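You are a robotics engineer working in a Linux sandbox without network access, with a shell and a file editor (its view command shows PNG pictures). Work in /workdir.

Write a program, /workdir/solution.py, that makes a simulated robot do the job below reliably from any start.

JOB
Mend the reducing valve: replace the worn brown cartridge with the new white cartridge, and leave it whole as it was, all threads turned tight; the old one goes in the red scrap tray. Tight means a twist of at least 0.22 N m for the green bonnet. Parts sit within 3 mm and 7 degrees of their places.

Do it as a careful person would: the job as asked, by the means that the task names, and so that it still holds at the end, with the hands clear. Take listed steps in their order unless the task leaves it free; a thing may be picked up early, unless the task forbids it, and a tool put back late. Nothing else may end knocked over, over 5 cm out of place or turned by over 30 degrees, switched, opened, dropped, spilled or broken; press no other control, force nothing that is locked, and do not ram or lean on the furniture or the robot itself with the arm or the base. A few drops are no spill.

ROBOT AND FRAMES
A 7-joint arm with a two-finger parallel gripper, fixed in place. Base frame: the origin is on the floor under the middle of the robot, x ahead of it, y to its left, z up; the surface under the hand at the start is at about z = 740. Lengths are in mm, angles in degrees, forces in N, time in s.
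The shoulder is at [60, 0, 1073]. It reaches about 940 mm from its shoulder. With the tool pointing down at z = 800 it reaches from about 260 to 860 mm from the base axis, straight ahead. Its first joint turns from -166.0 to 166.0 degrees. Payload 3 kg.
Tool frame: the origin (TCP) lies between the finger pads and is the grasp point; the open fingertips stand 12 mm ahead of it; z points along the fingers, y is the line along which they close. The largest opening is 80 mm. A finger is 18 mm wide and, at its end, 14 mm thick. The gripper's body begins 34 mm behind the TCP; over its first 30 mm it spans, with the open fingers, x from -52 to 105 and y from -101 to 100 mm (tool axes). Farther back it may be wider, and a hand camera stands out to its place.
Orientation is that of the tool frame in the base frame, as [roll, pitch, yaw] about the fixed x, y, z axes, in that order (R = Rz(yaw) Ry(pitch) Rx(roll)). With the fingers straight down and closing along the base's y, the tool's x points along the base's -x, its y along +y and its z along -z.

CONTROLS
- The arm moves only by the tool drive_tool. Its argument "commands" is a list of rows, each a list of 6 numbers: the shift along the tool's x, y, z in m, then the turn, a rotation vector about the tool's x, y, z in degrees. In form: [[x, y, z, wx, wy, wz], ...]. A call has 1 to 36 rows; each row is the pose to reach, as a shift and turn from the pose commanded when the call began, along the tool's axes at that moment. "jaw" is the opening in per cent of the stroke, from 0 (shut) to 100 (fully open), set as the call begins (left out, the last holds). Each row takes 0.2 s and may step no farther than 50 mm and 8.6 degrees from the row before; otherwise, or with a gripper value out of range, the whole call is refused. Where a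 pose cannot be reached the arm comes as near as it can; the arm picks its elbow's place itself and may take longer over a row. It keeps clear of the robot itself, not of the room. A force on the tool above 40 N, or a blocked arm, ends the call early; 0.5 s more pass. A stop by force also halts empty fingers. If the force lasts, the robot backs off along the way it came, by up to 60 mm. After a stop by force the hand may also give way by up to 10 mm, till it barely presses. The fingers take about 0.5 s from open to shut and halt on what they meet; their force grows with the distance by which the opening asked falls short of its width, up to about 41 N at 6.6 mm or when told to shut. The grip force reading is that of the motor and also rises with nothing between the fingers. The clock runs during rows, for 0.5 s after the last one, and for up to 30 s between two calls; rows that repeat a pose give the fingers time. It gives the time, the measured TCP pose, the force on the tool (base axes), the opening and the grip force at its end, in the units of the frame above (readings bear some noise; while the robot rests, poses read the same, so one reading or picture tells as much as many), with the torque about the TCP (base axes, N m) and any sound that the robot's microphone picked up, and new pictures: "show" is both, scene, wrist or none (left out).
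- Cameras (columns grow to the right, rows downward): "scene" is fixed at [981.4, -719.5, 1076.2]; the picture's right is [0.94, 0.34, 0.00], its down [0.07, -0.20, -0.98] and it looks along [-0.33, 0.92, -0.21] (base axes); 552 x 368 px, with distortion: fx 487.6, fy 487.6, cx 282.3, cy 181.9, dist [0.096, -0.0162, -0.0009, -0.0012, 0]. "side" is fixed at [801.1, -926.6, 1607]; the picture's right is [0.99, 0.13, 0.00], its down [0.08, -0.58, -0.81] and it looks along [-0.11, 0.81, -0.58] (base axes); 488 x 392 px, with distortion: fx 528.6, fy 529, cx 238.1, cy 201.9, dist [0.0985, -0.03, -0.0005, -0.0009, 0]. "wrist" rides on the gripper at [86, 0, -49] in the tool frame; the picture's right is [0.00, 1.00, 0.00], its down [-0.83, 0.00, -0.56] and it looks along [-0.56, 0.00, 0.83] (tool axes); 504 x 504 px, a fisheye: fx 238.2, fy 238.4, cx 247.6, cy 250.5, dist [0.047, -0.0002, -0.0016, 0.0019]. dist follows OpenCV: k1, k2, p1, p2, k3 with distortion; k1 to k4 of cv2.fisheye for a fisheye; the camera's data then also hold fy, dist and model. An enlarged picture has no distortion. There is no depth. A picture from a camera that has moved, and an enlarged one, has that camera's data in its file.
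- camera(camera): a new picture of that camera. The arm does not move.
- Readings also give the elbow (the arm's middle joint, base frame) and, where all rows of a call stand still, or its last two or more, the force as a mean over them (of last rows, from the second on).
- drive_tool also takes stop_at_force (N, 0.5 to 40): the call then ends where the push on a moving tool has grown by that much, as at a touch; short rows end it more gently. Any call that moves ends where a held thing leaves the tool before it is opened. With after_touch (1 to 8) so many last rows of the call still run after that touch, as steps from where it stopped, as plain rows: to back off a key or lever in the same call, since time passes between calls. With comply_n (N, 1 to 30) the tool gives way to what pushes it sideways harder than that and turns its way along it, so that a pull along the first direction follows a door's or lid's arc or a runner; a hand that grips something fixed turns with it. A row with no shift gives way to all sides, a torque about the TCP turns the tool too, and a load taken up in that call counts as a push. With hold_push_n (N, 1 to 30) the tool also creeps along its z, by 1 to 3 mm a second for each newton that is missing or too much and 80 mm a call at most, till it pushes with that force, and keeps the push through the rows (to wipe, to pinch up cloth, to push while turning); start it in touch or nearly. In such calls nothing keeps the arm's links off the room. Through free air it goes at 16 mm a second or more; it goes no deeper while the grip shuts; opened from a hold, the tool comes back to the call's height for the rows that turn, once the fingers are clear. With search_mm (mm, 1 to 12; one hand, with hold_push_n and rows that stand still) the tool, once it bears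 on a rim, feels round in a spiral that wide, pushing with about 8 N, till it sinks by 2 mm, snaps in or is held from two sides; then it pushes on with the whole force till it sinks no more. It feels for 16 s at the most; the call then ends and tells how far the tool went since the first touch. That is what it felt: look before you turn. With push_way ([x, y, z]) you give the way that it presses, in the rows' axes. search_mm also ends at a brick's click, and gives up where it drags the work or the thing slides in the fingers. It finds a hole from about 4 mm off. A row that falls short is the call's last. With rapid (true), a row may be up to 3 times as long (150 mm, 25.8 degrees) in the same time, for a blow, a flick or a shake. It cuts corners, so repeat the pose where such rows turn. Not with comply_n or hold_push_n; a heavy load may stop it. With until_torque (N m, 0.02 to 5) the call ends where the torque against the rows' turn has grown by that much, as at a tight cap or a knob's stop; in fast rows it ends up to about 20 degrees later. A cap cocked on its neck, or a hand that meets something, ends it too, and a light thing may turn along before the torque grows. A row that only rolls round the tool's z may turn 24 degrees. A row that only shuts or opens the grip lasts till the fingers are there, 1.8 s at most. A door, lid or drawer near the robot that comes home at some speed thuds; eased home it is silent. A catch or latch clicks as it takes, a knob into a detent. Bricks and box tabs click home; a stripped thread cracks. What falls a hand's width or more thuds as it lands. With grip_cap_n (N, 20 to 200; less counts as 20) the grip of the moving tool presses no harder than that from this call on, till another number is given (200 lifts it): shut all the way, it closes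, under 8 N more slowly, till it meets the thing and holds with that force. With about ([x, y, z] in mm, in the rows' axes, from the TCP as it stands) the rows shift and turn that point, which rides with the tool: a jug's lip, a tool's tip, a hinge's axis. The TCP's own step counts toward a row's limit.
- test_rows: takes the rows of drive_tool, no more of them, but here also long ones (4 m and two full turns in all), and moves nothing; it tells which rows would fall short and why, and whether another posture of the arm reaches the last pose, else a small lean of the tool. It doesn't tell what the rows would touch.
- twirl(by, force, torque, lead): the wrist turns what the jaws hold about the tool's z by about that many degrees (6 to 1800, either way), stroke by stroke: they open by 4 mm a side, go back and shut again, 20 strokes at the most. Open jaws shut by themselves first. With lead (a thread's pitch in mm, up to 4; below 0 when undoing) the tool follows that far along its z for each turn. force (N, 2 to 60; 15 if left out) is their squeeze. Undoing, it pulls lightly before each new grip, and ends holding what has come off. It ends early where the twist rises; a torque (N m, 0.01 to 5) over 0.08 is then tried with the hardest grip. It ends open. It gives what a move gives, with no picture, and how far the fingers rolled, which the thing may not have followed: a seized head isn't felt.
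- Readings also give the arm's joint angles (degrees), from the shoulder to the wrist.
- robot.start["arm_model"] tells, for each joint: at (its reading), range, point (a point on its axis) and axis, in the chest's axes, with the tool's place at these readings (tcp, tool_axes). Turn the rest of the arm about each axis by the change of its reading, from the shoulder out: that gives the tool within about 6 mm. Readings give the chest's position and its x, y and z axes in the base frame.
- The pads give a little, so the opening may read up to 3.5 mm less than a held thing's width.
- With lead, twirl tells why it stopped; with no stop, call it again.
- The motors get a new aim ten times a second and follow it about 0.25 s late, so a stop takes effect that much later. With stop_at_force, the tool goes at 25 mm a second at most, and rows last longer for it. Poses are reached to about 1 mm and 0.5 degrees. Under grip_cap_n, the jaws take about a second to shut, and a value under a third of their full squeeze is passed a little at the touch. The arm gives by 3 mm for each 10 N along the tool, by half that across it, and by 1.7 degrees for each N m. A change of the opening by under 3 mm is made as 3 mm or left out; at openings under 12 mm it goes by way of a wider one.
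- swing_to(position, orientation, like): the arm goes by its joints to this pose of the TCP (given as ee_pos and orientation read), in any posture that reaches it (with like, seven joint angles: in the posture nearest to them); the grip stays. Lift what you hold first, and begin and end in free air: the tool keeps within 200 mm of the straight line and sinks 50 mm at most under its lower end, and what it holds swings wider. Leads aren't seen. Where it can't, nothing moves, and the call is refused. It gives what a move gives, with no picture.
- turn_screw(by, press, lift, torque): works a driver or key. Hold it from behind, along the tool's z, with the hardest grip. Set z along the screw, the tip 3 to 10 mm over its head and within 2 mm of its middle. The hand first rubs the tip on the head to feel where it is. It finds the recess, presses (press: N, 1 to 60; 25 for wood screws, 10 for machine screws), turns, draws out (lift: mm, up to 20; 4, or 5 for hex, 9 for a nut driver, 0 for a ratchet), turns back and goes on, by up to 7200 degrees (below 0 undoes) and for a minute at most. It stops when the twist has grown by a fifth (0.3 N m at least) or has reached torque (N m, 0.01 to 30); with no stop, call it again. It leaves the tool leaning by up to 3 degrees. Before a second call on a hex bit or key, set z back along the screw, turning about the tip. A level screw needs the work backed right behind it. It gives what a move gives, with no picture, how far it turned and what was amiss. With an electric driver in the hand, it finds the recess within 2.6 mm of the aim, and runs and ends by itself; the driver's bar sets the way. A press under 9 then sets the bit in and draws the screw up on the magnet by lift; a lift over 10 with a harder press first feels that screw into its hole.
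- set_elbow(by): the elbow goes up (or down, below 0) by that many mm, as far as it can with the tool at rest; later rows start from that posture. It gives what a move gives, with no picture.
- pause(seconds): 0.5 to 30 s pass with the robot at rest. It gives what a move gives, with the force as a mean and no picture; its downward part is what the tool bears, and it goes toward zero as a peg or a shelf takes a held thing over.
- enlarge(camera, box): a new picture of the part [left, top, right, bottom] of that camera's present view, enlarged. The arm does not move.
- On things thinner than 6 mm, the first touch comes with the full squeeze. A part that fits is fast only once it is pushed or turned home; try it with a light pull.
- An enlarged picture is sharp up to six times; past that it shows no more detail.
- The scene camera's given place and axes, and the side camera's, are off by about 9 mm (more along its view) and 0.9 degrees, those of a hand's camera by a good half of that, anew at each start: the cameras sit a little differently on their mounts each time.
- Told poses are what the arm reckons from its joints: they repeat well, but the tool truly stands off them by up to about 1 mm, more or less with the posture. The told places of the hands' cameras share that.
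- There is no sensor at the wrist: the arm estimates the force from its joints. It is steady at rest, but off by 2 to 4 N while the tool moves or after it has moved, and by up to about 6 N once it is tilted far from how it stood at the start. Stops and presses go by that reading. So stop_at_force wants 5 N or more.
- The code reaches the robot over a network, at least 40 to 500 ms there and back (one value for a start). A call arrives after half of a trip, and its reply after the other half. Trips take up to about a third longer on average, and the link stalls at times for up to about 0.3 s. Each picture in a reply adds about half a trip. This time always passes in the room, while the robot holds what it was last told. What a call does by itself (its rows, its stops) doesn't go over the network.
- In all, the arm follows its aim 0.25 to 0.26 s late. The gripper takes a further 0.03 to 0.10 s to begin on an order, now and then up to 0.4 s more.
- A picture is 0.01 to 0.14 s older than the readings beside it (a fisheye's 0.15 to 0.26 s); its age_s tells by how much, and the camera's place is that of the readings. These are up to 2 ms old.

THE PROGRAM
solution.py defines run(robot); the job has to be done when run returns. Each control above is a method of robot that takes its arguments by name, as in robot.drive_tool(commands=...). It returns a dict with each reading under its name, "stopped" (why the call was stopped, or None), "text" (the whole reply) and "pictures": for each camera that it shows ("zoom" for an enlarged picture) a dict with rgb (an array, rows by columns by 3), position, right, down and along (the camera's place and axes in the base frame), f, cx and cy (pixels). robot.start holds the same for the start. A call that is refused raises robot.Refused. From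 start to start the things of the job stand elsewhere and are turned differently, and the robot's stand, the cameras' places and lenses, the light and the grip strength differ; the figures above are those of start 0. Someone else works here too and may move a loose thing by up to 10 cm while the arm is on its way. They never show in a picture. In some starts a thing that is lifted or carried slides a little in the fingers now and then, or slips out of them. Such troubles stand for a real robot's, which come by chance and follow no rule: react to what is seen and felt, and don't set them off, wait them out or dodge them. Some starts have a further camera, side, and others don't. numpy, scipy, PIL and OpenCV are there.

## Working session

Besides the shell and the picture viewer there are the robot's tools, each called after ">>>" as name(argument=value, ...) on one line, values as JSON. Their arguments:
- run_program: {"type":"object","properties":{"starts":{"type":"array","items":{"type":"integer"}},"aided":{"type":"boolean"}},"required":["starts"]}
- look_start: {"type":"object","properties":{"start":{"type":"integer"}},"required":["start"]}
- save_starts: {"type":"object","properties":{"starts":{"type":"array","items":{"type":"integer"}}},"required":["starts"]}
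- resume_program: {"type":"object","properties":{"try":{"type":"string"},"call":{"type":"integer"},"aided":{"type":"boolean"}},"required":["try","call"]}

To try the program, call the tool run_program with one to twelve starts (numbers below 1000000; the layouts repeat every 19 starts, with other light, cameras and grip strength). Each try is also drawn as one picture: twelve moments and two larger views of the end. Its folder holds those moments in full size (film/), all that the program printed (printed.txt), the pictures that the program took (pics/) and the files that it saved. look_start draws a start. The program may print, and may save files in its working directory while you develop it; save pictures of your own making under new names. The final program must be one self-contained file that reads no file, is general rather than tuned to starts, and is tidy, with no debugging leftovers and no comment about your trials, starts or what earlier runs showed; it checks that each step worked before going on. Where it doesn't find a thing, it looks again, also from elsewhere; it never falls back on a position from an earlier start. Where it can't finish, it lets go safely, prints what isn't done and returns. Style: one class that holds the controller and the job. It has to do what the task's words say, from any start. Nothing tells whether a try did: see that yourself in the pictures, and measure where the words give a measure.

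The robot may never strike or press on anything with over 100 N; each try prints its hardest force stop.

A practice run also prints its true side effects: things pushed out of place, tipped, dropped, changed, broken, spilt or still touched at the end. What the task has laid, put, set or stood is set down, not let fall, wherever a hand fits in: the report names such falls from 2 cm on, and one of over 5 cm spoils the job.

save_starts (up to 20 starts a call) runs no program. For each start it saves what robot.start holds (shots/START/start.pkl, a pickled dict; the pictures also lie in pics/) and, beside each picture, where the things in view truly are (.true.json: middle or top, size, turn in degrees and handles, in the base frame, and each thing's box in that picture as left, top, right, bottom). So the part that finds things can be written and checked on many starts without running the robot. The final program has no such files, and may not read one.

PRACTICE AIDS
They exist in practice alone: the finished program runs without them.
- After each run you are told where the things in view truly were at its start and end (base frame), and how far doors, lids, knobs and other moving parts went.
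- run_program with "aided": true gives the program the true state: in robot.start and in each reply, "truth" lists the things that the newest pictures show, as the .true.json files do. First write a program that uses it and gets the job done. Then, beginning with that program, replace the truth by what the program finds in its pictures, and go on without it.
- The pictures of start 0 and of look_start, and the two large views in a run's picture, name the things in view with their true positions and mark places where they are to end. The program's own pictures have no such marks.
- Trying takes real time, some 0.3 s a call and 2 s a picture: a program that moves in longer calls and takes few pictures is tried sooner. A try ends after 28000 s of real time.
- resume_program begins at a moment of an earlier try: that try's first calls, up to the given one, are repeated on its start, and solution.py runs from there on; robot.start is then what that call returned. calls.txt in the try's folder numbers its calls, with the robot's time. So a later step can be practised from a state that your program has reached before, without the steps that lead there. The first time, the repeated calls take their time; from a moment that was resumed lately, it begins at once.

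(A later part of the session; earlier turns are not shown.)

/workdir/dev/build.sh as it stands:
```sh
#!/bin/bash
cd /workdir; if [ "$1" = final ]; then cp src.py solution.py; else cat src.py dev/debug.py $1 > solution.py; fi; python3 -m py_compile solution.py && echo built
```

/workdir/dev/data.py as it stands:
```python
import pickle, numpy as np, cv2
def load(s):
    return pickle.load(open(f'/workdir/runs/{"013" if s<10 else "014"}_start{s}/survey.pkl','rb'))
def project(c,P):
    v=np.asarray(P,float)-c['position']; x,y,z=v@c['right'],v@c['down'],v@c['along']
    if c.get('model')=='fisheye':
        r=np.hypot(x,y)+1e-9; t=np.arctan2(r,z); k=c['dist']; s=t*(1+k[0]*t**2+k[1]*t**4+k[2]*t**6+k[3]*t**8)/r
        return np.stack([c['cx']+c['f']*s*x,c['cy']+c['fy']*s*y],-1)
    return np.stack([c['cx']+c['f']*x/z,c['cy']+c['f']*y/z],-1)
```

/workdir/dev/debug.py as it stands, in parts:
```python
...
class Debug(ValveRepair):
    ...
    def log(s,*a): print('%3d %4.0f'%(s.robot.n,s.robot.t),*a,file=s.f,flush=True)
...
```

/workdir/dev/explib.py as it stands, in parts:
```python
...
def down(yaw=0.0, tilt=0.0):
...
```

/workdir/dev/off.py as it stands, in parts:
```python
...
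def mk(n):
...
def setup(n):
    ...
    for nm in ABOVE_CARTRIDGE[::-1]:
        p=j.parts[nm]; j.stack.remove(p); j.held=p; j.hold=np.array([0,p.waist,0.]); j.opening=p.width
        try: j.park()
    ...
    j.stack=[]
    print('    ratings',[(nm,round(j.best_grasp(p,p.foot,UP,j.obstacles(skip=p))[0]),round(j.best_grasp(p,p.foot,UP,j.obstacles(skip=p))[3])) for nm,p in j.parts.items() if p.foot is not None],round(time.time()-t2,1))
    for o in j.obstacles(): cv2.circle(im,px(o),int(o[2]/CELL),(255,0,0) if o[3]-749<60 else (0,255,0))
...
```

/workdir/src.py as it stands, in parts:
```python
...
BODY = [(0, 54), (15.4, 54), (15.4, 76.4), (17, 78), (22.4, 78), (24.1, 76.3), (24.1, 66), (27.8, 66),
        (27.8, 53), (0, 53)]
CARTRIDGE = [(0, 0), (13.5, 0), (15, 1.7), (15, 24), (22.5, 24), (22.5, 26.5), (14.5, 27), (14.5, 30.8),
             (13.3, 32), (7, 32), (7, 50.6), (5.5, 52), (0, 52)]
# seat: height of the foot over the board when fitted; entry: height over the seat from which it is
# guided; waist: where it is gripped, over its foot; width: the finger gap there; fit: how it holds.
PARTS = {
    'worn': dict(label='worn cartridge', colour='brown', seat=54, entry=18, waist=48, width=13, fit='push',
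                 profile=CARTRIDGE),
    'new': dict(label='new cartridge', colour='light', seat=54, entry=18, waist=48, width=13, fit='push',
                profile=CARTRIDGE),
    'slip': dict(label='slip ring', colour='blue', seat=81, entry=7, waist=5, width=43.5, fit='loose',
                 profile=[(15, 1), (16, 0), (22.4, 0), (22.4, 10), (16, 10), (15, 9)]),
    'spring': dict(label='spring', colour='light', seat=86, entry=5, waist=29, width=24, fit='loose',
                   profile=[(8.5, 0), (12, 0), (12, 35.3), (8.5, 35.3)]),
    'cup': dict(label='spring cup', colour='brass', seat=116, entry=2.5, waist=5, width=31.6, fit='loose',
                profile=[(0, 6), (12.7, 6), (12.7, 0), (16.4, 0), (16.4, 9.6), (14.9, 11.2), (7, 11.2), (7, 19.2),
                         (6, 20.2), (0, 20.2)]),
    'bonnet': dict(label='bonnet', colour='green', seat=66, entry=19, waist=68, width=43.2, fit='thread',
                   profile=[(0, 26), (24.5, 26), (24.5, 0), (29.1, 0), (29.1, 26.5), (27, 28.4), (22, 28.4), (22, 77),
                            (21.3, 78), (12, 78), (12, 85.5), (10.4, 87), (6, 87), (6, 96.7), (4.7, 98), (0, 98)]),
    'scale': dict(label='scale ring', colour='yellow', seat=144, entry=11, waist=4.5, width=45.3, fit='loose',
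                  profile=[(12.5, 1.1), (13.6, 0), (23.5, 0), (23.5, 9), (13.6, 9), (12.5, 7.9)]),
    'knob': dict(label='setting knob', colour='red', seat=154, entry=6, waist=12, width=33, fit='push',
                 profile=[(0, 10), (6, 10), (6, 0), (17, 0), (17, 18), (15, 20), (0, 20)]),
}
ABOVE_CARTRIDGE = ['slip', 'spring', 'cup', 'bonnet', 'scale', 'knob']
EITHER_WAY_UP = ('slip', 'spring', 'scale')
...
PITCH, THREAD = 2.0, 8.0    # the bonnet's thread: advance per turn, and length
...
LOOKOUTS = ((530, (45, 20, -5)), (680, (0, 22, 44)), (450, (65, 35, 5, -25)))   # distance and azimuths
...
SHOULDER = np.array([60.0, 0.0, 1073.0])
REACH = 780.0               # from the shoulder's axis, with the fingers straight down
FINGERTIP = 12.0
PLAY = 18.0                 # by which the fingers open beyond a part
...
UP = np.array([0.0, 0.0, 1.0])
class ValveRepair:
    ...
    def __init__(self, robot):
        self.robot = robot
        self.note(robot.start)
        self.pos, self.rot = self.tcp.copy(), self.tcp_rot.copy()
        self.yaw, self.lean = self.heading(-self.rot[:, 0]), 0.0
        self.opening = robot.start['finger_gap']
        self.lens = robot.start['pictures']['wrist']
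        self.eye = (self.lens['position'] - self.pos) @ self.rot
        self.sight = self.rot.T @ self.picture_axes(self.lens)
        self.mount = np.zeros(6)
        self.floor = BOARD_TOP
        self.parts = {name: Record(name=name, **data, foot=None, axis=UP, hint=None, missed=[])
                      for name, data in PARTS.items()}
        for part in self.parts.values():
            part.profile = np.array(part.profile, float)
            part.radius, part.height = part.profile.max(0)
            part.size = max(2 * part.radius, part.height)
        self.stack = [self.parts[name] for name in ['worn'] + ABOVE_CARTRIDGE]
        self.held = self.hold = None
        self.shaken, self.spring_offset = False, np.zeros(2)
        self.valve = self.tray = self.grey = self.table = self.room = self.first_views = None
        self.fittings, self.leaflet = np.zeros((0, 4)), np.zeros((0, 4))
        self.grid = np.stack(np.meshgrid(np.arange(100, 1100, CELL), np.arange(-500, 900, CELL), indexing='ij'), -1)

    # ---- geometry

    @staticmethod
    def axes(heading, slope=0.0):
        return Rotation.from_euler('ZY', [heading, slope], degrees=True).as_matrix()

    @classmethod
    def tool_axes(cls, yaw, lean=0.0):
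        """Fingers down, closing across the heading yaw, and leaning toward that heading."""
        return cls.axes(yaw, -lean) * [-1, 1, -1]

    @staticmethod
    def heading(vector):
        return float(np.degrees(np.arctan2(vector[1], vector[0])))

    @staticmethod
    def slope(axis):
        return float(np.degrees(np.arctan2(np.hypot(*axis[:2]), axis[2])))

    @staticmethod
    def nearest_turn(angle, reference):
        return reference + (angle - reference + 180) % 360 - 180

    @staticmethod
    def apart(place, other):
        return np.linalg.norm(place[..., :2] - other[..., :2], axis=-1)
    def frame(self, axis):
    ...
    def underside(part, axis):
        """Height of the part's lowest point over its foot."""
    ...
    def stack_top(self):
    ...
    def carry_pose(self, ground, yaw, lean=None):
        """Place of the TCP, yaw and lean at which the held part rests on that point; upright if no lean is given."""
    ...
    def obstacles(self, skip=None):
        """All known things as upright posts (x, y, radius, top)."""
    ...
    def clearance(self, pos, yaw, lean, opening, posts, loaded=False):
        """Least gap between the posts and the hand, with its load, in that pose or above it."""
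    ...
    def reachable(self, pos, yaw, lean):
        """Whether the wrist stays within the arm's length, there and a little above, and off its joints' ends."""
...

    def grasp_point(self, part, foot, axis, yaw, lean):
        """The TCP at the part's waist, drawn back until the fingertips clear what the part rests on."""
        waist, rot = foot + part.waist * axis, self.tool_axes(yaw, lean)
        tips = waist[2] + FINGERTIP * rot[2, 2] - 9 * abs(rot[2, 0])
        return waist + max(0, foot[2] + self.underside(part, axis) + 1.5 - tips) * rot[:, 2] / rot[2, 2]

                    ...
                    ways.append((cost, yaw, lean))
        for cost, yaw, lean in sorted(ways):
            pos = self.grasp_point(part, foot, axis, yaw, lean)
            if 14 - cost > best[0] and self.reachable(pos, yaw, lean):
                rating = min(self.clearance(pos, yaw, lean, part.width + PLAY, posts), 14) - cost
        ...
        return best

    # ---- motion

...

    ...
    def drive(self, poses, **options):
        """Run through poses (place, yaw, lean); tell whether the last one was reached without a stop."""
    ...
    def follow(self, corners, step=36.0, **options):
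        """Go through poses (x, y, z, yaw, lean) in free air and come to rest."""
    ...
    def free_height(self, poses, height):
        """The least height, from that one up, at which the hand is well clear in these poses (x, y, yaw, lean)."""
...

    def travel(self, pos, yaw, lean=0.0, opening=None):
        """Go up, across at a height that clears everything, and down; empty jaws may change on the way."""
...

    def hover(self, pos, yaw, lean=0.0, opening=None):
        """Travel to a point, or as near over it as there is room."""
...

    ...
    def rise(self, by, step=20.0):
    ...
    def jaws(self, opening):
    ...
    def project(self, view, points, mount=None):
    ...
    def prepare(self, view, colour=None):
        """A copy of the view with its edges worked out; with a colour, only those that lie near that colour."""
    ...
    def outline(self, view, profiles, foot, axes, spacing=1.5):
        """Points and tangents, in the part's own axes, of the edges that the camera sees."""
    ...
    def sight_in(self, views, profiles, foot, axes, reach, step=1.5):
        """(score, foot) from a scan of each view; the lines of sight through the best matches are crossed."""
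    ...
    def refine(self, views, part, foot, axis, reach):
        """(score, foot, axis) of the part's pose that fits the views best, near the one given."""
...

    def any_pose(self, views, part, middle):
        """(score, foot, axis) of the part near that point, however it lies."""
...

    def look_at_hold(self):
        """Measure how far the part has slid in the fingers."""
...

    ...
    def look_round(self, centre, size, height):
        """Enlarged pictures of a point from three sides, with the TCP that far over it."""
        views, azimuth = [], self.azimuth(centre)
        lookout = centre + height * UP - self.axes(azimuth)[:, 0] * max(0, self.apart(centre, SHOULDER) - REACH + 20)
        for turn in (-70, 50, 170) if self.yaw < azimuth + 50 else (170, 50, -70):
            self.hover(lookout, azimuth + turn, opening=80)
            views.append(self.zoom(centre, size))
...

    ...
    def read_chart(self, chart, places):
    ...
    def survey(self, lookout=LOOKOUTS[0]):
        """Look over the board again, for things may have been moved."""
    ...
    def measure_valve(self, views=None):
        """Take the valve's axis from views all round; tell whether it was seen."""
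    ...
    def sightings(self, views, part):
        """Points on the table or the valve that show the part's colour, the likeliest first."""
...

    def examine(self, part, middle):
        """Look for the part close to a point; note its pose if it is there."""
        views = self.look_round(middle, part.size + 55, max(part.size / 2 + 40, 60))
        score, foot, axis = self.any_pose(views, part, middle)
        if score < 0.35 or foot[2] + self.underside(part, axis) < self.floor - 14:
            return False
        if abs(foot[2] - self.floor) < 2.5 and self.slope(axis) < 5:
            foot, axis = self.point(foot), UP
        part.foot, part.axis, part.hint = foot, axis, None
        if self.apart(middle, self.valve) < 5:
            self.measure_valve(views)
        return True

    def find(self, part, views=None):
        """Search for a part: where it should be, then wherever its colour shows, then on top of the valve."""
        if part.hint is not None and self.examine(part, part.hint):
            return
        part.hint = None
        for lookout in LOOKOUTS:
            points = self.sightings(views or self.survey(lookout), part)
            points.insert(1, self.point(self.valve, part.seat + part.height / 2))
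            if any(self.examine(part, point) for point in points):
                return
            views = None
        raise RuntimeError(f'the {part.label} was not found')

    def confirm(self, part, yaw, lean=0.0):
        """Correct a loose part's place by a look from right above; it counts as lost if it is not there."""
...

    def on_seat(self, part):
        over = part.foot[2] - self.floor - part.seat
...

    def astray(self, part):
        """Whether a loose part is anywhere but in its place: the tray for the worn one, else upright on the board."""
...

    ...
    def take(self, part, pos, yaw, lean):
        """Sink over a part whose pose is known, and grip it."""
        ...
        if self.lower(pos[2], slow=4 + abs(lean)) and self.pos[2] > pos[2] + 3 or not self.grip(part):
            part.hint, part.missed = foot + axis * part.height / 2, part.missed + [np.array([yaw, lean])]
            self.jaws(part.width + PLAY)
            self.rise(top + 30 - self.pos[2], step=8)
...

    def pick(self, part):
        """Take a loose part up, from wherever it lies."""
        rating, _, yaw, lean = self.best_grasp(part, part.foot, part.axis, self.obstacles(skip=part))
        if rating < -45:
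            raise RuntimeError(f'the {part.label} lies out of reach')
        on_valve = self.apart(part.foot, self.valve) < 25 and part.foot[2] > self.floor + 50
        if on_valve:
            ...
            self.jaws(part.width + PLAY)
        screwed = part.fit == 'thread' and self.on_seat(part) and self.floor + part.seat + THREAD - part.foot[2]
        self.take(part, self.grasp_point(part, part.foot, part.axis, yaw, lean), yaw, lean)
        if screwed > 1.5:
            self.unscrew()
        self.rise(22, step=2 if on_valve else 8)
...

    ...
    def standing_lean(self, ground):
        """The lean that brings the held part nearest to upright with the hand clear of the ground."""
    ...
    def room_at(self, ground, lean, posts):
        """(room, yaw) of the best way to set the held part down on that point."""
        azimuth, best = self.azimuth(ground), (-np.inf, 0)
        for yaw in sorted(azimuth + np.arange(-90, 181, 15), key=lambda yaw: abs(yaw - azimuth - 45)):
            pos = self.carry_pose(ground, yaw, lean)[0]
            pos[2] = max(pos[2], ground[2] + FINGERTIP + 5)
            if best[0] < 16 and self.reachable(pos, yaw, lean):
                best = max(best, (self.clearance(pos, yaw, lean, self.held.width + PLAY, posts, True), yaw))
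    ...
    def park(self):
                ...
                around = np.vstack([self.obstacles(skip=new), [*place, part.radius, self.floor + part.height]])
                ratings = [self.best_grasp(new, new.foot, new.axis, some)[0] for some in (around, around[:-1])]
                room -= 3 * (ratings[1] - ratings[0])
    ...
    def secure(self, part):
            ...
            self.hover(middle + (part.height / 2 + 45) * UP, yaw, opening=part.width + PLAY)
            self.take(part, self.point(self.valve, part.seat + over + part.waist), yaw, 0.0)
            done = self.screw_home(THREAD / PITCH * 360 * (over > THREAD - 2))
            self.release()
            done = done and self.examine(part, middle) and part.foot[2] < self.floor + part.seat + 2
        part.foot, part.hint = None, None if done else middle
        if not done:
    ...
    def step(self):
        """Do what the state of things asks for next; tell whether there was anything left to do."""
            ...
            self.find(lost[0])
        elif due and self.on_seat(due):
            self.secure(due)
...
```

```bash
cd /workdir; cp src.py dev/src_v2a.py; python3 - <<'EOF'
s=open('src.py').read()
def rep(a,b,n=1):
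    global s
    assert s.count(a)==n,(a,s.count(a))
    s=s.replace(a,b)
def between(a,b,new):
    global s
    i=s.index(a); j=s.index(b,i); s=s[:i]+new+s[j:]
between("# seat: height of the foot","ABOVE_CARTRIDGE =",'''# seat: height of the foot over the board when fitted; entry: height over the seat from which it is
# guided; waists: heights over its foot at which it can be gripped, the best first; fit: how it holds.
PARTS = {
    'worn': dict(label='worn cartridge', colour='brown', seat=54, entry=18, waists=(48, 12), fit='push',
                 profile=CARTRIDGE),
    'new': dict(label='new cartridge', colour='light', seat=54, entry=18, waists=(48, 12), fit='push',
                profile=CARTRIDGE),
    'slip': dict(label='slip ring', colour='blue', seat=81, entry=7, waists=(5,), fit='loose',
                 profile=[(15, 1), (16, 0), (22.4, 0), (22.4, 10), (16, 10), (15, 9)]),
    'spring': dict(label='spring', colour='light', seat=86, entry=5, waists=(29, 18), fit='loose',
                   profile=[(8.5, 0), (12.2, 0), (12.2, 35.3), (8.5, 35.3)]),
    'cup': dict(label='spring cup', colour='brass', seat=116, entry=2.5, waists=(5,), fit='loose',
                profile=[(0, 6), (12.7, 6), (12.7, 0), (16.4, 0), (16.4, 9.6), (14.9, 11.2), (7, 11.2), (7, 19.2),
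                         (6, 20.2), (0, 20.2)]),
    'bonnet': dict(label='bonnet', colour='green', seat=66, entry=19, waists=(68, 50), fit='thread',
                   profile=[(0, 26), (24.5, 26), (24.5, 0), (29.1, 0), (29.1, 26.5), (27, 28.4), (22, 28.4), (22, 77),
                            (21.3, 78), (12, 78), (12, 85.5), (10.4, 87), (6, 87), (6, 96.7), (4.7, 98), (0, 98)]),
    'scale': dict(label='scale ring', colour='yellow', seat=144, entry=11, waists=(4,), fit='loose',
                  profile=[(12.5, 1.1), (13.6, 0), (23.5, 0), (23.5, 9), (13.6, 9), (12.5, 7.9)]),
    'knob': dict(label='setting knob', colour='red', seat=154, entry=6, waists=(12,), fit='push',
                 profile=[(0, 10), (6, 10), (6, 0), (17, 0), (17, 18), (15, 20), (0, 20)]),
}
''')
between("        self.parts = {name: Record(","        self.stack = [self.parts[name] for name in ['worn']","        self.parts = {name: self.new_part(name) for name in PARTS}\n")
rep('''    # ---- geometry

''','''    @staticmethod
    def new_part(name):
        """A part's data and state: its pose if known, else a hint of its place; the grasps that failed on it."""
        part = Record(name=name, **PARTS[name], foot=None, axis=UP, hint=None, missed=[])
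        part.profile = np.array(part.profile, float)
        part.radius, part.height = part.profile.max(0)
        part.size = max(2 * part.radius, part.height)
        sides = list(zip(part.profile, np.roll(part.profile, -1, 0)))
        part.widths = np.array([2 * max(radius for (radius, a), (_, b) in sides if min(a, b) <= height < max(a, b)) - 1
                                for height in range(int(part.height))])
        part.width = part.widths[part.waists[0]]
        return part

    # ---- geometry

''')
between("    def grasp_point(","    # ---- motion",'''    def grasp_point(self, part, waist, yaw, lean):
        """The TCP at the part's waist, raised until the fingertips clear what the part rests on."""
        pos, rot = part.foot + waist * part.axis, self.tool_axes(yaw, lean)
        tips = pos[2] + FINGERTIP * rot[2, 2] - 9 * abs(rot[2, 0])
        return pos + max(0, part.foot[2] + self.underside(part, part.axis) + 1.5 - tips) * UP

    def pad_contact(self, part, waist, pos, rot):
        """Length over which the pads meet the part; none if a wider stretch of it is in the fingers' way down."""
        line = (part.foot + np.outer(np.arange(len(part.widths)) + 0.5, part.axis) - pos) @ rot
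        extra = part.widths - part.widths[waist]
        halves = np.sqrt(part.widths[extra > 4] ** 2 - part.widths[waist] ** 2) / 2
        rims = line[extra > 4] + np.multiply.outer(np.outer(np.linspace(-1, 1, 7), halves),
                                                   np.cross(part.axis, rot[:, 1]) @ rot)
        swept = rims.reshape(-1, 1, 3) - np.outer(np.arange(0, 50, 5), rot[2])
        if np.any((np.abs(swept[..., 0]) < 10.5) & (swept[..., 2] < FINGERTIP + 1.5)):
            return 0
        return np.sum((np.abs(line[:, 0]) < 8) & (np.abs(line[:, 2]) < 10) & (np.abs(extra) < 2))

    def best_grasp(self, part, posts, leans=(0, 15, -20, 28, -35, -50)):
        """(rating, waist, yaw, lean) of the grasp with most room that leaves the part easiest to stand up."""
        foot, axis = part.foot, part.axis
        azimuth, ways, best = self.azimuth(foot), [], (-np.inf, part.waists[0], self.yaw, 0.0)
        posts = posts[(posts[:, 3] > foot[2] + self.underside(part, axis) + 3)
                      & (self.apart(posts, foot + axis * part.height / 2) > posts[:, 2] - 4)]
        square = [self.heading(axis) + turn for turn in (-360, -180, 0, 180)] if self.slope(axis) > 2 else []
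        for yaw in [*(azimuth + np.arange(-90, 181, 15)), *square]:
            along, across, up = axis @ self.axes(yaw)
            slope = self.heading([up, along])
            for lean in {*leans, round(np.clip(-slope, min(leans), max(leans)))} if abs(across) < 0.1 else ():
                tilt = self.nearest_turn(lean + slope, 0)
                cost = (3 * (abs(tilt) > 4) + max(0, -50 - tilt, tilt - 28) / 10 + abs(lean) / 60 + 10 * abs(across)
                        + abs(yaw - azimuth - 45) / 100
                        + sum(6 for missed in part.missed if np.hypot(*(missed - [yaw, lean])) < 25))
                ways += [(cost + 4 * (waist != part.waists[0]), waist, yaw, lean) for waist in part.waists
                         if (abs(tilt) < 110 or part.height < 30) and (waist == part.waists[0] or abs(slope) > 30)]
        for cost, waist, yaw, lean in sorted(ways):
            pos = self.grasp_point(part, waist, yaw, lean)
            if 14 - cost > best[0] and self.reachable(pos, yaw, lean):
                contact = self.pad_contact(part, waist, pos, self.tool_axes(yaw, lean))
                rating = (min(self.clearance(pos, yaw, lean, part.widths[waist] + PLAY, posts), 14) - cost
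                          - 6 * max(0, 5 - contact))
                best = max(best, (rating, waist, yaw, lean))
        return best

''')
between("    def travel(","    def hover(",'''    def within_reach(self, place):
        return place - self.axes(self.azimuth(place))[:, 0] * max(0, self.apart(place, SHOULDER) - REACH + 20)

    def travel(self, pos, yaw, lean=0.0, opening=None):
        """Go up, across at a height that clears everything, and down; empty jaws may change on the way."""
        self.opening = self.opening if opening is None or self.held else opening
        corners = np.array([[*self.pos[:2], self.yaw, self.lean]] + 3 * [[*pos[:2], yaw, lean]])
        slow_turn = 8 + self.apart(pos, self.pos) / 4
        if abs(yaw - self.yaw) > (8 if lean or self.lean else slow_turn):  # the rest of it is a quick, upright roll
            corners[1:3, :2], corners[1:3, 3] = self.within_reach(pos)[:2], 0
            corners[1, 2] = np.clip(yaw, self.yaw - slow_turn, self.yaw + slow_turn)
        height = self.free_height([pose for start, end in zip(corners, corners[1:])
                                   for pose in np.linspace(start, end, int(np.abs(end - start).max() / 12) + 2)],
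                                  max(self.pos[2], pos[2]))
        self.follow([*np.insert(corners, 2, height, axis=1), [*pos, yaw, lean]],
                    **({} if self.held else {'jaw': self.opening / 0.8}))

''')
rep('''        lookout = centre + height * UP - self.axes(azimuth)[:, 0] * max(0, self.apart(centre, SHOULDER) - REACH + 20)
''','')
rep("self.hover(lookout, azimuth + turn, opening=80)","self.hover(self.within_reach(centre + height * UP), azimuth + turn, opening=80)")
between("    def any_pose(","    def look_at_hold(",'''    def is_possible(self, part, foot, axis):
        """Whether the part, in that pose, is sunk neither into the table nor into the valve."""
        angles = np.radians(range(0, 360, 30))
        points = foot + np.vstack([np.c_[radius * np.cos(angles), radius * np.sin(angles), height + 0 * angles]
                                   for radius, height in part.profile]) @ self.frame(axis).T
        section = np.c_[self.apart(points, self.valve), points[:, 2] - self.floor]
        solids = [np.array(BODY)] + [other.profile + [0, other.seat] for other in self.stack]
        return section[:, 1].min() > -14 and all(cv2.pointPolygonTest(np.float32(solid), tuple(point), True) < 3
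                                                 for solid in solids for point in section)

    def any_pose(self, views, part, middle):
        """(score, foot, axis) of the part near that point, however it lies."""
        views, half = [self.prepare(view, part.colour) for view in views], part.height / 2
        poses = [(0.0, middle, UP)]

        def consider(centre, axis, reach):
            pose = self.refine(views, part, centre - half * axis, axis, reach)
            poses.extend([pose] * self.is_possible(part, *pose[1:]))
            poses.sort(key=lambda pose: -pose[0])

        for axis in (UP,) if part.name in EITHER_WAY_UP else (UP, -UP):
            consider(middle, axis, 24)
        if poses[0][0] < 0.55:
            rough = []
            for slope in range(15, 91 if part.name in EITHER_WAY_UP else 166, 15):
                for heading in np.linspace(0, 360, int(28 * np.sin(np.radians(slope))), endpoint=False):
                    axes = self.axes(heading, slope)
                    score, foot = self.sight_in(views, [part.profile], middle - half * axes[:, 2], axes, 24, step=2.4)
                    rough.append((score, foot + half * axes[:, 2], axes[:, 2]))
            for _, centre, axis in sorted(rough, key=lambda pose: -pose[0])[:8]:
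                consider(centre, axis, 9)
            for heading in range(0, 720, 90):
                _, foot, axis = poses[0]
                consider(foot + half * axis, self.frame(axis) @ self.axes(heading, 4)[:, 2], 5)
        return poses[0]

''')
between("    def examine(","    def confirm(",'''    def examine(self, part, middle):
        """(score, foot, axis) of the part, from a close look at a point; standing where it should counts extra."""
        views = self.look_round(middle, part.size + 55, max(part.size / 2 + 40, 60))
        score, foot, axis = self.any_pose(views, part, middle)
        if abs(foot[2] - self.floor) < 2.5 and self.slope(axis) < 5:
            return score + 0.1, self.point(foot), UP
        if self.apart(middle, self.valve) < 5 and part.name not in ('new', 'worn', 'bonnet'):
            self.measure_valve(views)
        return score + 0.1 * self.on_seat(part, foot, axis), foot, axis

    def find(self, part, views=None):
        """Search for a part: where it should be, then wherever its colour shows and on top of the valve."""
        best = (0, None, UP) if part.hint is None else self.examine(part, part.hint)
        for lookout in LOOKOUTS:
            points = self.sightings(views or self.survey(lookout), part) if best[0] < 0.5 else []
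            for point in [*points[:2], self.point(self.valve, part.seat + part.height / 2), *points[2:]]:
                if best[0] < 0.5:
                    best = max(best, self.examine(part, point), key=lambda pose: pose[0])
            if best[0] > 0.35:
                part.foot, part.axis, part.hint = *best[1:], None
                return
            views = part.hint = None
        raise RuntimeError(f'the {part.label} was not found')

''')
between("    def on_seat(","    def astray(",'''    def on_seat(self, part, foot, axis):
        over = foot[2] - self.floor - part.seat
        return (self.apart(foot + axis * part.height / 2, self.valve) < 2.8 and self.slope(axis) < 5
                and -2.5 < over < (2.5 if part.fit == 'loose' else part.entry))

''')
rep('''            part.hint, part.missed = foot + axis * part.height / 2, part.missed + [np.array([yaw, lean])]
''','''            part.hint = foot + axis * part.height / 2
''')
rep('''        rating, _, yaw, lean = self.best_grasp(part, part.foot, part.axis, self.obstacles(skip=part))
        if rating < -45:
            raise RuntimeError(f'the {part.label} lies out of reach')
''','''        rating, waist, yaw, lean = self.best_grasp(part, self.obstacles(skip=part))
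        if rating < -60:
            raise RuntimeError(f'the {part.label} lies out of reach')
        part.width, part.missed = part.widths[waist], part.missed + [np.array([yaw, lean])]
''')
rep('''        screwed = part.fit == 'thread' and self.on_seat(part) and self.floor + part.seat + THREAD - part.foot[2]
        self.take(part, self.grasp_point(part, part.foot, part.axis, yaw, lean), yaw, lean)
        if screwed > 1.5:
''','''        screwed = (part.fit == 'thread' and self.on_seat(part, part.foot, part.axis)
                   and part.foot[2] < self.floor + part.seat + THREAD - 1.5)
        self.take(part, self.grasp_point(part, waist, yaw, lean), yaw, lean)
        if screwed:
''')
rep("self.best_grasp(new, new.foot, new.axis, some)[0]","self.best_grasp(new, some)[0]")
rep("            self.take(part, self.point(self.valve, part.seat + over + part.waist), yaw, 0.0)","            self.take(part, self.point(self.valve, part.seat + over + part.waists[0]), yaw, 0.0)")
rep("            done = done and self.examine(part, middle) and part.foot[2] < self.floor + part.seat + 2\n","""            score, foot, _ = self.examine(part, middle)
            done = done and score > 0.35 and foot[2] < self.floor + part.seat + 2.5
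""")
rep("elif due and self.on_seat(due):","elif due and self.on_seat(due, due.foot, due.axis):")
open('src.py','w').write(s)
EOF
cat > dev/pose.py <<'EOF'
import sys,glob,pickle,time; sys.path.insert(0,'/workdir'); sys.path.insert(0,'/workdir/dev')
from off import *
J=mk(0)
def loadex(f):
    d=pickle.load(open(f,'rb')); j=J
    j.mount,j.grey,j.floor,j.eye,j.sight,j.valve=[d[k] for k in('mount','grey','floor','eye','sight','valve')]
    j.stack=[j.parts[n] for n in d['stack']]
    return j,d,j.parts[d['part']]
def overlay(j,views,part,foot,axis,size=400):
    ims=[]
    for view in views:
        im=view.rgb.copy(); axes=j.frame(axis); P,_=j.outline(view,[part.profile],foot,axes)
        if len(P):
            for u in j.project(view,foot+P@axes.T)[::2]: cv2.circle(im,(int(u[0]*16),int(u[1]*16)),12,(0,255,255),-1,cv2.LINE_AA,4)
        ims.append(cv2.resize(im,(size,size),interpolation=cv2.INTER_AREA))
    return np.hstack(ims)
if __name__=='__main__':
    ims=[]
    for f in sum([sorted(glob.glob(a)) for a in sys.argv[1:]],[]):
        j,d,p=loadex(f); t0=time.time(); sc,foot,axis=j.any_pose(d['views'],p,d['middle']); T=d['truth']
        err=foot+axis*p.height/2-T['centre']
        print(f.split('runs/')[-1],'old %.2f new %.2f slope %.0f/%d'%(d['result'][0],sc,j.slope(axis),T['tilt']),'err',err,'off',np.round(np.array(T['centre'])-d['middle']),'t %.1f'%(time.time()-t0),flush=True)
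        ims.append(overlay(j,d['views'],p,foot,axis,300))
    if len(ims)%2: ims.append(ims[0]*0)
    cv2.imwrite('/workdir/pics/m.png',np.vstack([np.hstack(ims[i:i+2]) for i in range(0,len(ims),2)][:7])[...,::-1])
EOF
python3 dev/pose.py runs/026_start6/e{187,206,233,174}_new.pkl runs/026_start0/e{291,310,371}_bonnet.pkl runs/026_start4/e{224,230,241,264,283,314}_spring.pkl runs/026_start0/e024_new.pkl
```

```text
026_start6/e187_new.pkl old 0.46 new 0.68 slope 123/123 err [ 0.4 -0.1  0.8] off [  7. -12. -13.] t 7.1Traceback (most recent call last):
  File "/workdir/dev/pose.py", line 20, in <module>
    j,d,p=loadex(f); t0=time.time(); sc,foot,axis=j.any_pose(d['views'],p,d['middle']); T=d['truth']
                                                  ~~~~~~~~~~^^^^^^^^^^^^^^^^^^^^^^^^^^
  File "/workdir/src.py", line 611, in any_pose
    consider(middle, axis, 24)
    ~~~~~~~~^^^^^^^^^^^^^^^^^^
  File "/workdir/src.py", line 607, in consider
    poses.extend([pose] * self.is_possible(part, *pose[1:]))
                 ~~~~~~~^~~~~~~~~~~~~~~~~~~~~~~~~~~~~~~~~~~
TypeError: can't multiply sequence by non-int of type 'numpy.bool'
```

```bash
cd /workdir; python3 - <<'EOF'
s=open('src.py').read()
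s=s.replace('''            poses.extend([pose] * self.is_possible(part, *pose[1:]))
            poses.sort(key=lambda pose: -pose[0])
''','''            return pose if pose[0] > best[0] and self.is_possible(part, *pose[1:]) else best
''').replace("        poses = [(0.0, middle, UP)]\n","        best = (0.0, middle, UP)\n").replace("            consider(middle, axis, 24)","            best = consider(middle, axis, 24)").replace("if poses[0][0] < 0.55:","if best[0] < 0.55:").replace("                consider(centre, axis, 9)","                best = consider(centre, axis, 9)").replace("""                _, foot, axis = poses[0]
                consider(foot""","""                _, foot, axis = best
                best = consider(foot""").replace("        return poses[0]\n","        return best\n")
open('src.py','w').write(s)
EOF
python3 dev/pose.py runs/026_start6/e{187,206,233,174}_new.pkl runs/026_start0/e{291,310,371}_bonnet.pkl runs/026_start4/e{224,230,241,264,283,314}_spring.pkl runs/026_start0/e024_new.pkl
```

```text
026_start6/e187_new.pkl old 0.46 new 0.68 slope 123/123 err [ 0.4 -0.1  0.8] off [  7. -12. -13.] t 7.1
026_start6/e206_new.pkl old 0.65 new 0.65 slope 122/122 err [0.4 0.3 0.3] off [-2. -2. -0.] t 7.0
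026_start6/e233_new.pkl old 0.75 new 0.75 slope 71/71 err [-0.3  0.5  0.3] off [ 17.  11. -10.] t 7.0
026_start6/e174_new.pkl old 0.08 new 0.08 slope 74/123 err [-13.9  40.8  21.5] off [ 24. -79.  -7.] t 6.5
026_start0/e291_bonnet.pkl old 0.27 new 0.47 slope 10/10 err [1.9 0.1 2. ] off [ 6. -0.  2.] t 9.3
026_start0/e310_bonnet.pkl old 0.54 new 0.57 slope 10/10 err [ 0.5 -0.   0.4] off [ 7. -0. 10.] t 9.3
026_start0/e371_bonnet.pkl old 0.51 new 0.52 slope 0/0 err [0.6 0.1 1.5] off [-1. -0. -0.] t 9.3
026_start4/e224_spring.pkl old 0.30 new 0.29 slope 7/0 err [-138.3  180.5   52.7] off [ 134. -185.  -58.] t 2.4
026_start4/e230_spring.pkl old 0.37 new 0.37 slope 44/0 err [-145.2  172.4   89.4] off [ 138. -182.  -86.] t 2.4
026_start4/e241_spring.pkl old 0.38 new 0.30 slope 1/0 err [-137.   182.7   51.3] off [ 138. -185.  -65.] t 2.2
026_start4/e264_spring.pkl old 0.34 new 0.31 slope 5/0 err [-137.6  180.1   51.9] off [ 142. -181.  -69.] t 2.1
026_start4/e283_spring.pkl old 0.36 new 0.35 slope 77/0 err [-144.9  178.    74.3] off [ 138. -182.  -86.] t 2.2
026_start4/e314_spring.pkl old 0.38 new 0.37 slope 44/0 err [-145.7  173.    89.2] off [ 138. -182.  -86.] t 2.3
026_start0/e024_new.pkl old 0.50 new 0.50 slope 2/0 err [0.7 0.1 1. ] off [ 4. -6. -6.] t 5.7
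```

```bash
cd /workdir; python3 - <<'EOF'
s=open('src.py').read()
i=s.index("    def is_possible("); j=s.index("    def any_pose(")
s=s[:i]+'''    def is_possible(self, part, foot, axis):
        """Whether the part, in that pose, is sunk neither into the table nor into the valve."""
        angles = np.radians(range(0, 360, 30))
        rings = np.vstack([part.profile, (part.profile + np.roll(part.profile, 1, 0)) / 2])
        points = foot + np.vstack([np.c_[radius * np.cos(angles), radius * np.sin(angles), height + 0 * angles]
                                   for radius, height in rings]) @ self.frame(axis).T
        section = np.c_[self.apart(points, self.valve), points[:, 2] - self.floor]
        solids = [BODY, [(0, 10), (27, 10), (27, 56), (0, 56)]] + [one.profile + [0, one.seat] for one in self.stack]
        return section[:, 1].min() > -14 and all(cv2.pointPolygonTest(np.float32(solid), tuple(point), True) < 3
                                                 for solid in solids for point in section)

'''+s[j:]
s=s.replace("""        for lookout in LOOKOUTS:
            points = self.sightings(""","""        for lookout, enough in zip(LOOKOUTS, (0.42, 0.38, 0.33)):
            points = self.sightings(""").replace("            if best[0] > 0.35:\n                part.foot","            if best[0] > enough:\n                part.foot")
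open('src.py','w').write(s)
EOF
cat > dev/y1.py <<'EOF'
class Drop(Debug):
    """Dev harness: lets each part fall once."""
    def __init__(s,robot):
        super().__init__(robot); s.rng=np.random.default_rng(int(abs(np.sum(robot.start['joint angles']))*1000)+SEED); s.dropped=set()
        s.phase=s.rng.integers(2) if PHASE is None else PHASE; s.log('PHASE',s.phase)
    def drop(s):
        p=s.held; s.dropped.add(p.name); r=s.rng
        for _ in range(200):
            way=s.axes(r.uniform(0,360))[:2,0]; d=r.uniform(30,190); place=s.valve+way*d
            if s.read_chart(s.table,np.array([[place,place+way*70,place+[60,0],place-[60,0],place+[0,60],place-[0,60]]])).min()>.9 and 380<s.apart(place,SHOULDER)<700: break
        real=r.random()<REAL; yaw=s.azimuth(place)+r.uniform(-20,110); lean=0 if real else r.choice([-60,-45,40])
        s.log('DROP',p.name,'real' if real else 'lean %d'%lean,place,'d %.0f'%d)
        if real:
            s.hover(s.carry_pose(s.point(place-way*25,s.stack_top()+16 if r.random()<.7 else 40),yaw,0)[0],yaw,0)
            s.held=None; s.opening=p.width+10
            s.drive([(s.pos+np.array([*way,0])*k,yaw,0) for k in (25,50,60,60)],jaw=s.opening/.8)
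        else:
            s.hover(s.carry_pose(s.point(place,r.uniform(30,80)),yaw,lean)[0],yaw,lean); s.jaws(p.width+20)
        p.foot=None; p.hint=s.point(s.pos,p.height/2); s.robot.pause(seconds=2); s.rise(30)
        raise RuntimeError('harness drop')
    def park(s):
        if s.phase==0 and s.held.name not in s.dropped and s.held.name!='new': s.drop()
        super().park()
    def scrap(s):
        if s.phase==0 and s.held.name not in s.dropped: s.drop()
        super().scrap()
    def seat(s,part):
        if s.phase==1 and part.name not in s.dropped: s.drop()
        if s.phase==0:
            if part.name not in s.dropped: s.drop()
            s.park(); raise KeyboardInterrupt
        super().seat(part)
    def work(s):
        row=0
        for _ in range(400):
            try:
                if not s.step(): return
            except RuntimeError as e:
                row=0 if 'harness' in str(e) else row+1; s.shaken=True
                if row>7: raise
            except KeyboardInterrupt: raise RuntimeError('harness end')
JOB=Drop; SEED=0; PHASE=None; REAL=0.4
EOF
dev/build.sh dev/y1.py; cd dev; sed -i 's/j.hold=np.array(\[0,p.waist,0.\])/j.hold=np.array([0,p.waists[0],0.])/; s/j.best_grasp(p,p.foot,UP,j.obstacles(skip=p))/j.best_grasp(p,j.obstacles(skip=p))/g' off.py; cat > t2.py <<'EOF'
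from off import *
j,T,vs,_=setup(3)
for nm,slope in (('new',71),('new',123),('new',0),('spring',90),('cup',135),('cup',90),('knob',180),('knob',90),('bonnet',98),('slip',0),('scale',0),('slip',90),('slip',20)):
    p=j.parts[nm]
    for h in (0,100,200):
        p.axis=j.axes(h,slope)[:,2]; p.foot=j.point([700,0])-p.axis*[1,1,0]*p.height/2-UP*j.underside(p,p.axis)
        t0=time.time(); r=j.best_grasp(p,j.obstacles(skip=p)); pos=j.grasp_point(p,*r[1:])
        j.held=p; sl=j.heading((p.axis@j.axes(r[2]))[::-2]); off,_,ov=(pos-p.foot)@j.axes(r[2],sl); j.hold=np.array([off,ov,j.nearest_turn(r[3]+sl,0)]); j.opening=p.widths[r[1]]
        l=j.standing_lean(j.point([700,0])); j.held=None
        print(nm,slope,h,np.array(r),'z %.0f'%(pos[2]-749),'contact',j.pad_contact(p,r[1],pos,j.tool_axes(*r[2:])),'hold',j.hold,'set lean %.0f -> slope %.0f'%(l,j.hold[2]-l),'%.2f'%(time.time()-t0))
    p.foot=None
print({n:p.width for n,p in j.parts.items()})
EOF
python3 t2.py
```

```text
built
new 71 0 [  9.2  48.  180.   28. ] z 29 contact 16 hold [  0.  48. -43.] set lean -43 -> slope 0 0.00
new 71 100 [  7.8  48.  100.  -20. ] z 29 contact 14 hold [ 0. 48. 51.] set lean 45 -> slope 6 0.01
new 71 200 [10.3 48.  20.  28. ] z 29 contact 16 hold [ -0.  48. -43.] set lean -43 -> slope 0 0.00
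new 123 0 [  0.7  12.  180.   28. ] z 27 contact 16 hold [  0.  12. -95.] set lean -54 -> slope -41 0.01
new 123 100 [ -1.3  12.  -80.   28. ] z 27 contact 16 hold [  0.  12. -95.] set lean -54 -> slope -41 0.01
new 123 200 [ 1.8 12.  20.  28. ] z 27 contact 16 hold [  0.  12. -95.] set lean -54 -> slope -41 0.00
new 0 0 [14. 48. 45.  0.] z 48 contact 14 hold [ 0. 48.  0.] set lean 0 -> slope 0 0.00
new 0 100 [14. 48. 45.  0.] z 48 contact 14 hold [ 0. 48.  0.] set lean 0 -> slope 0 0.00
new 0 200 [14. 48. 45.  0.] z 48 contact 14 hold [ 0. 48.  0.] set lean 0 -> slope 0 0.00
spring 90 0 [  8.  29. 180.  28.] z 16 contact 17 hold [  4.1  29.  -62. ] set lean -60 -> slope -2 0.00
spring 90 100 [  5.9  29.  100.  -20. ] z 16 contact 16 hold [-3.7 29.  70. ] set lean -20 -> slope 90 0.01
spring 90 200 [ 9.1 29.  20.  28. ] z 16 contact 17 hold [  4.1  29.  -62. ] set lean -60 -> slope -2 0.00
cup 135 0 [  3.5   5.  180.   28. ] z 16 contact 12 hold [   0.9    4.1 -107. ] set lean -54 -> slope -53 0.00
cup 135 100 [  2.5   5.  -80.   15. ] z 15 contact 12 hold [   0.3    4.7 -120. ] set lean -54 -> slope -66 0.01
cup 135 200 [ 4.6  5.  20.  28. ] z 16 contact 12 hold [   0.9    4.1 -107. ] set lean -54 -> slope -53 0.00
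cup 90 0 [  8.   5. 180.  28.] z 16 contact 12 hold [ -0.   5. -62.] set lean -53 -> slope -9 0.00
cup 90 100 [  7.   5. -80.  15.] z 16 contact 12 hold [ -0.   5. -75.] set lean -54 -> slope -21 0.01
cup 90 200 [ 9.1  5.  20.  28. ] z 16 contact 12 hold [ -0.   5. -62.] set lean -53 -> slope -9 0.00
knob 180 0 [ 0.3 12.  45.  28. ] z 16 contact 15 hold [   0.     3.7 -152. ] set lean -54 -> slope -98 0.00
knob 180 100 [ 0.3 12.  45.  28. ] z 16 contact 15 hold [  -0.     3.7 -152. ] set lean -54 -> slope -98 0.00
knob 180 200 [ 0.3 12.  45.  28. ] z 16 contact 15 hold [  -0.     3.7 -152. ] set lean -54 -> slope -98 0.00
knob 90 0 [  8.  12. 180.  28.] z 17 contact 17 hold [ -0.  12. -62.] set lean -53 -> slope -9 0.00
knob 90 100 [  5.9  12.  100.  -20. ] z 17 contact 17 hold [ 0. 12. 70.] set lean 31 -> slope 39 0.01
knob 90 200 [ 9.1 12.  20.  28. ] z 17 contact 17 hold [ -0.  12. -62.] set lean -53 -> slope -9 0.00
bonnet 98 0 [  7.2  68.  180.   28. ] z 23 contact 18 hold [ -0.  68. -70.] set lean -65 -> slope -5 0.00
bonnet 98 100 [  5.1  68.  100.  -20. ] z 23 contact 16 hold [ 0. 68. 78.] set lean -12 -> slope 90 0.01
bonnet 98 200 [ 8.3 68.  20.  28. ] z 23 contact 18 hold [ -0.  68. -70.] set lean -65 -> slope -5 0.00
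slip 0 0 [14.  5. 45.  0.] z 14 contact 6 hold [ 0.  13.5  0. ] set lean 0 -> slope 0 0.00
slip 0 100 [14.  5. 45.  0.] z 14 contact 6 hold [ 0.  13.5  0. ] set lean 0 -> slope 0 0.00
slip 0 200 [14.  5. 45.  0.] z 14 contact 6 hold [ 0.  13.5  0. ] set lean 0 -> slope 0 0.00
scale 0 0 [14.  4. 45.  0.] z 14 contact 5 hold [ 0.  13.5  0. ] set lean 0 -> slope 0 0.00
scale 0 100 [14.  4. 45.  0.] z 14 contact 5 hold [ 0.  13.5  0. ] set lean 0 -> slope 0 0.00
scale 0 200 [14.  4. 45.  0.] z 14 contact 5 hold [ 0.  13.5  0. ] set lean 0 -> slope 0 0.00
slip 90 0 [  8.   5. 180.  28.] z 22 contact 10 hold [ -0.   5. -62.] set lean -53 -> slope -9 0.00
slip 90 100 [  5.9   5.  100.  -20. ] z 22 contact 10 hold [ 0.  5. 70.] set lean 31 -> slope 39 0.01
slip 90 200 [ 9.1  5.  20.  28. ] z 22 contact 10 hold [ -0.   5. -62.] set lean -53 -> slope -9 0.00
slip 20 0 [ 13.2   5.    0.  -20. ] z 16 contact 10 hold [-1.2  8.3  0. ] set lean 0 -> slope 0 0.00
slip 20 100 [ 13.1   5.  100.  -20. ] z 16 contact 10 hold [-1.2  8.3  0. ] set lean 0 -> slope 0 0.00
slip 20 200 [13.4  5.  20.  20. ] z 16 contact 10 hold [1.2 8.3 0. ] set lean 0 -> slope 0 0.00
{'worn': np.float64(13.0), 'new': np.float64(13.0), 'slip': np.float64(43.8), 'spring': np.float64(23.4), 'cup': np.float64(31.799999999999997), 'bonnet': np.float64(43.0), 'scale': np.float64(46.0), 'knob': np.float64(33.0)}
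```

```bash
cd /workdir; python3 - <<'EOF'
s=open('src.py').read()
a='''        azimuth, best = self.azimuth(ground), (-np.inf, 0)
        for yaw in sorted(azimuth + np.arange(-90, 181, 15), key=lambda yaw: abs(yaw - azimuth - 45)):
'''
b='''        azimuth, best = self.azimuth(ground), (-np.inf, 0)
        turns = sorted(range(-90, 181, 15), key=lambda turn: abs(turn - 45))
        # A part that is left lying forward is next taken from the other side, which has to be within reach.
        for yaw in azimuth + np.array(turns[9 * (self.hold[2] - lean > 30):]):
'''
assert a in s
s=s.replace(a,b).replace("turns[9 * (self.hold[2] - lean > 30):]","turns[9:] if self.hold[2] - lean > 30 else turns")
open('src.py','w').write(s)
EOF
dev/build.sh dev/y1.py
```

```text
built
```

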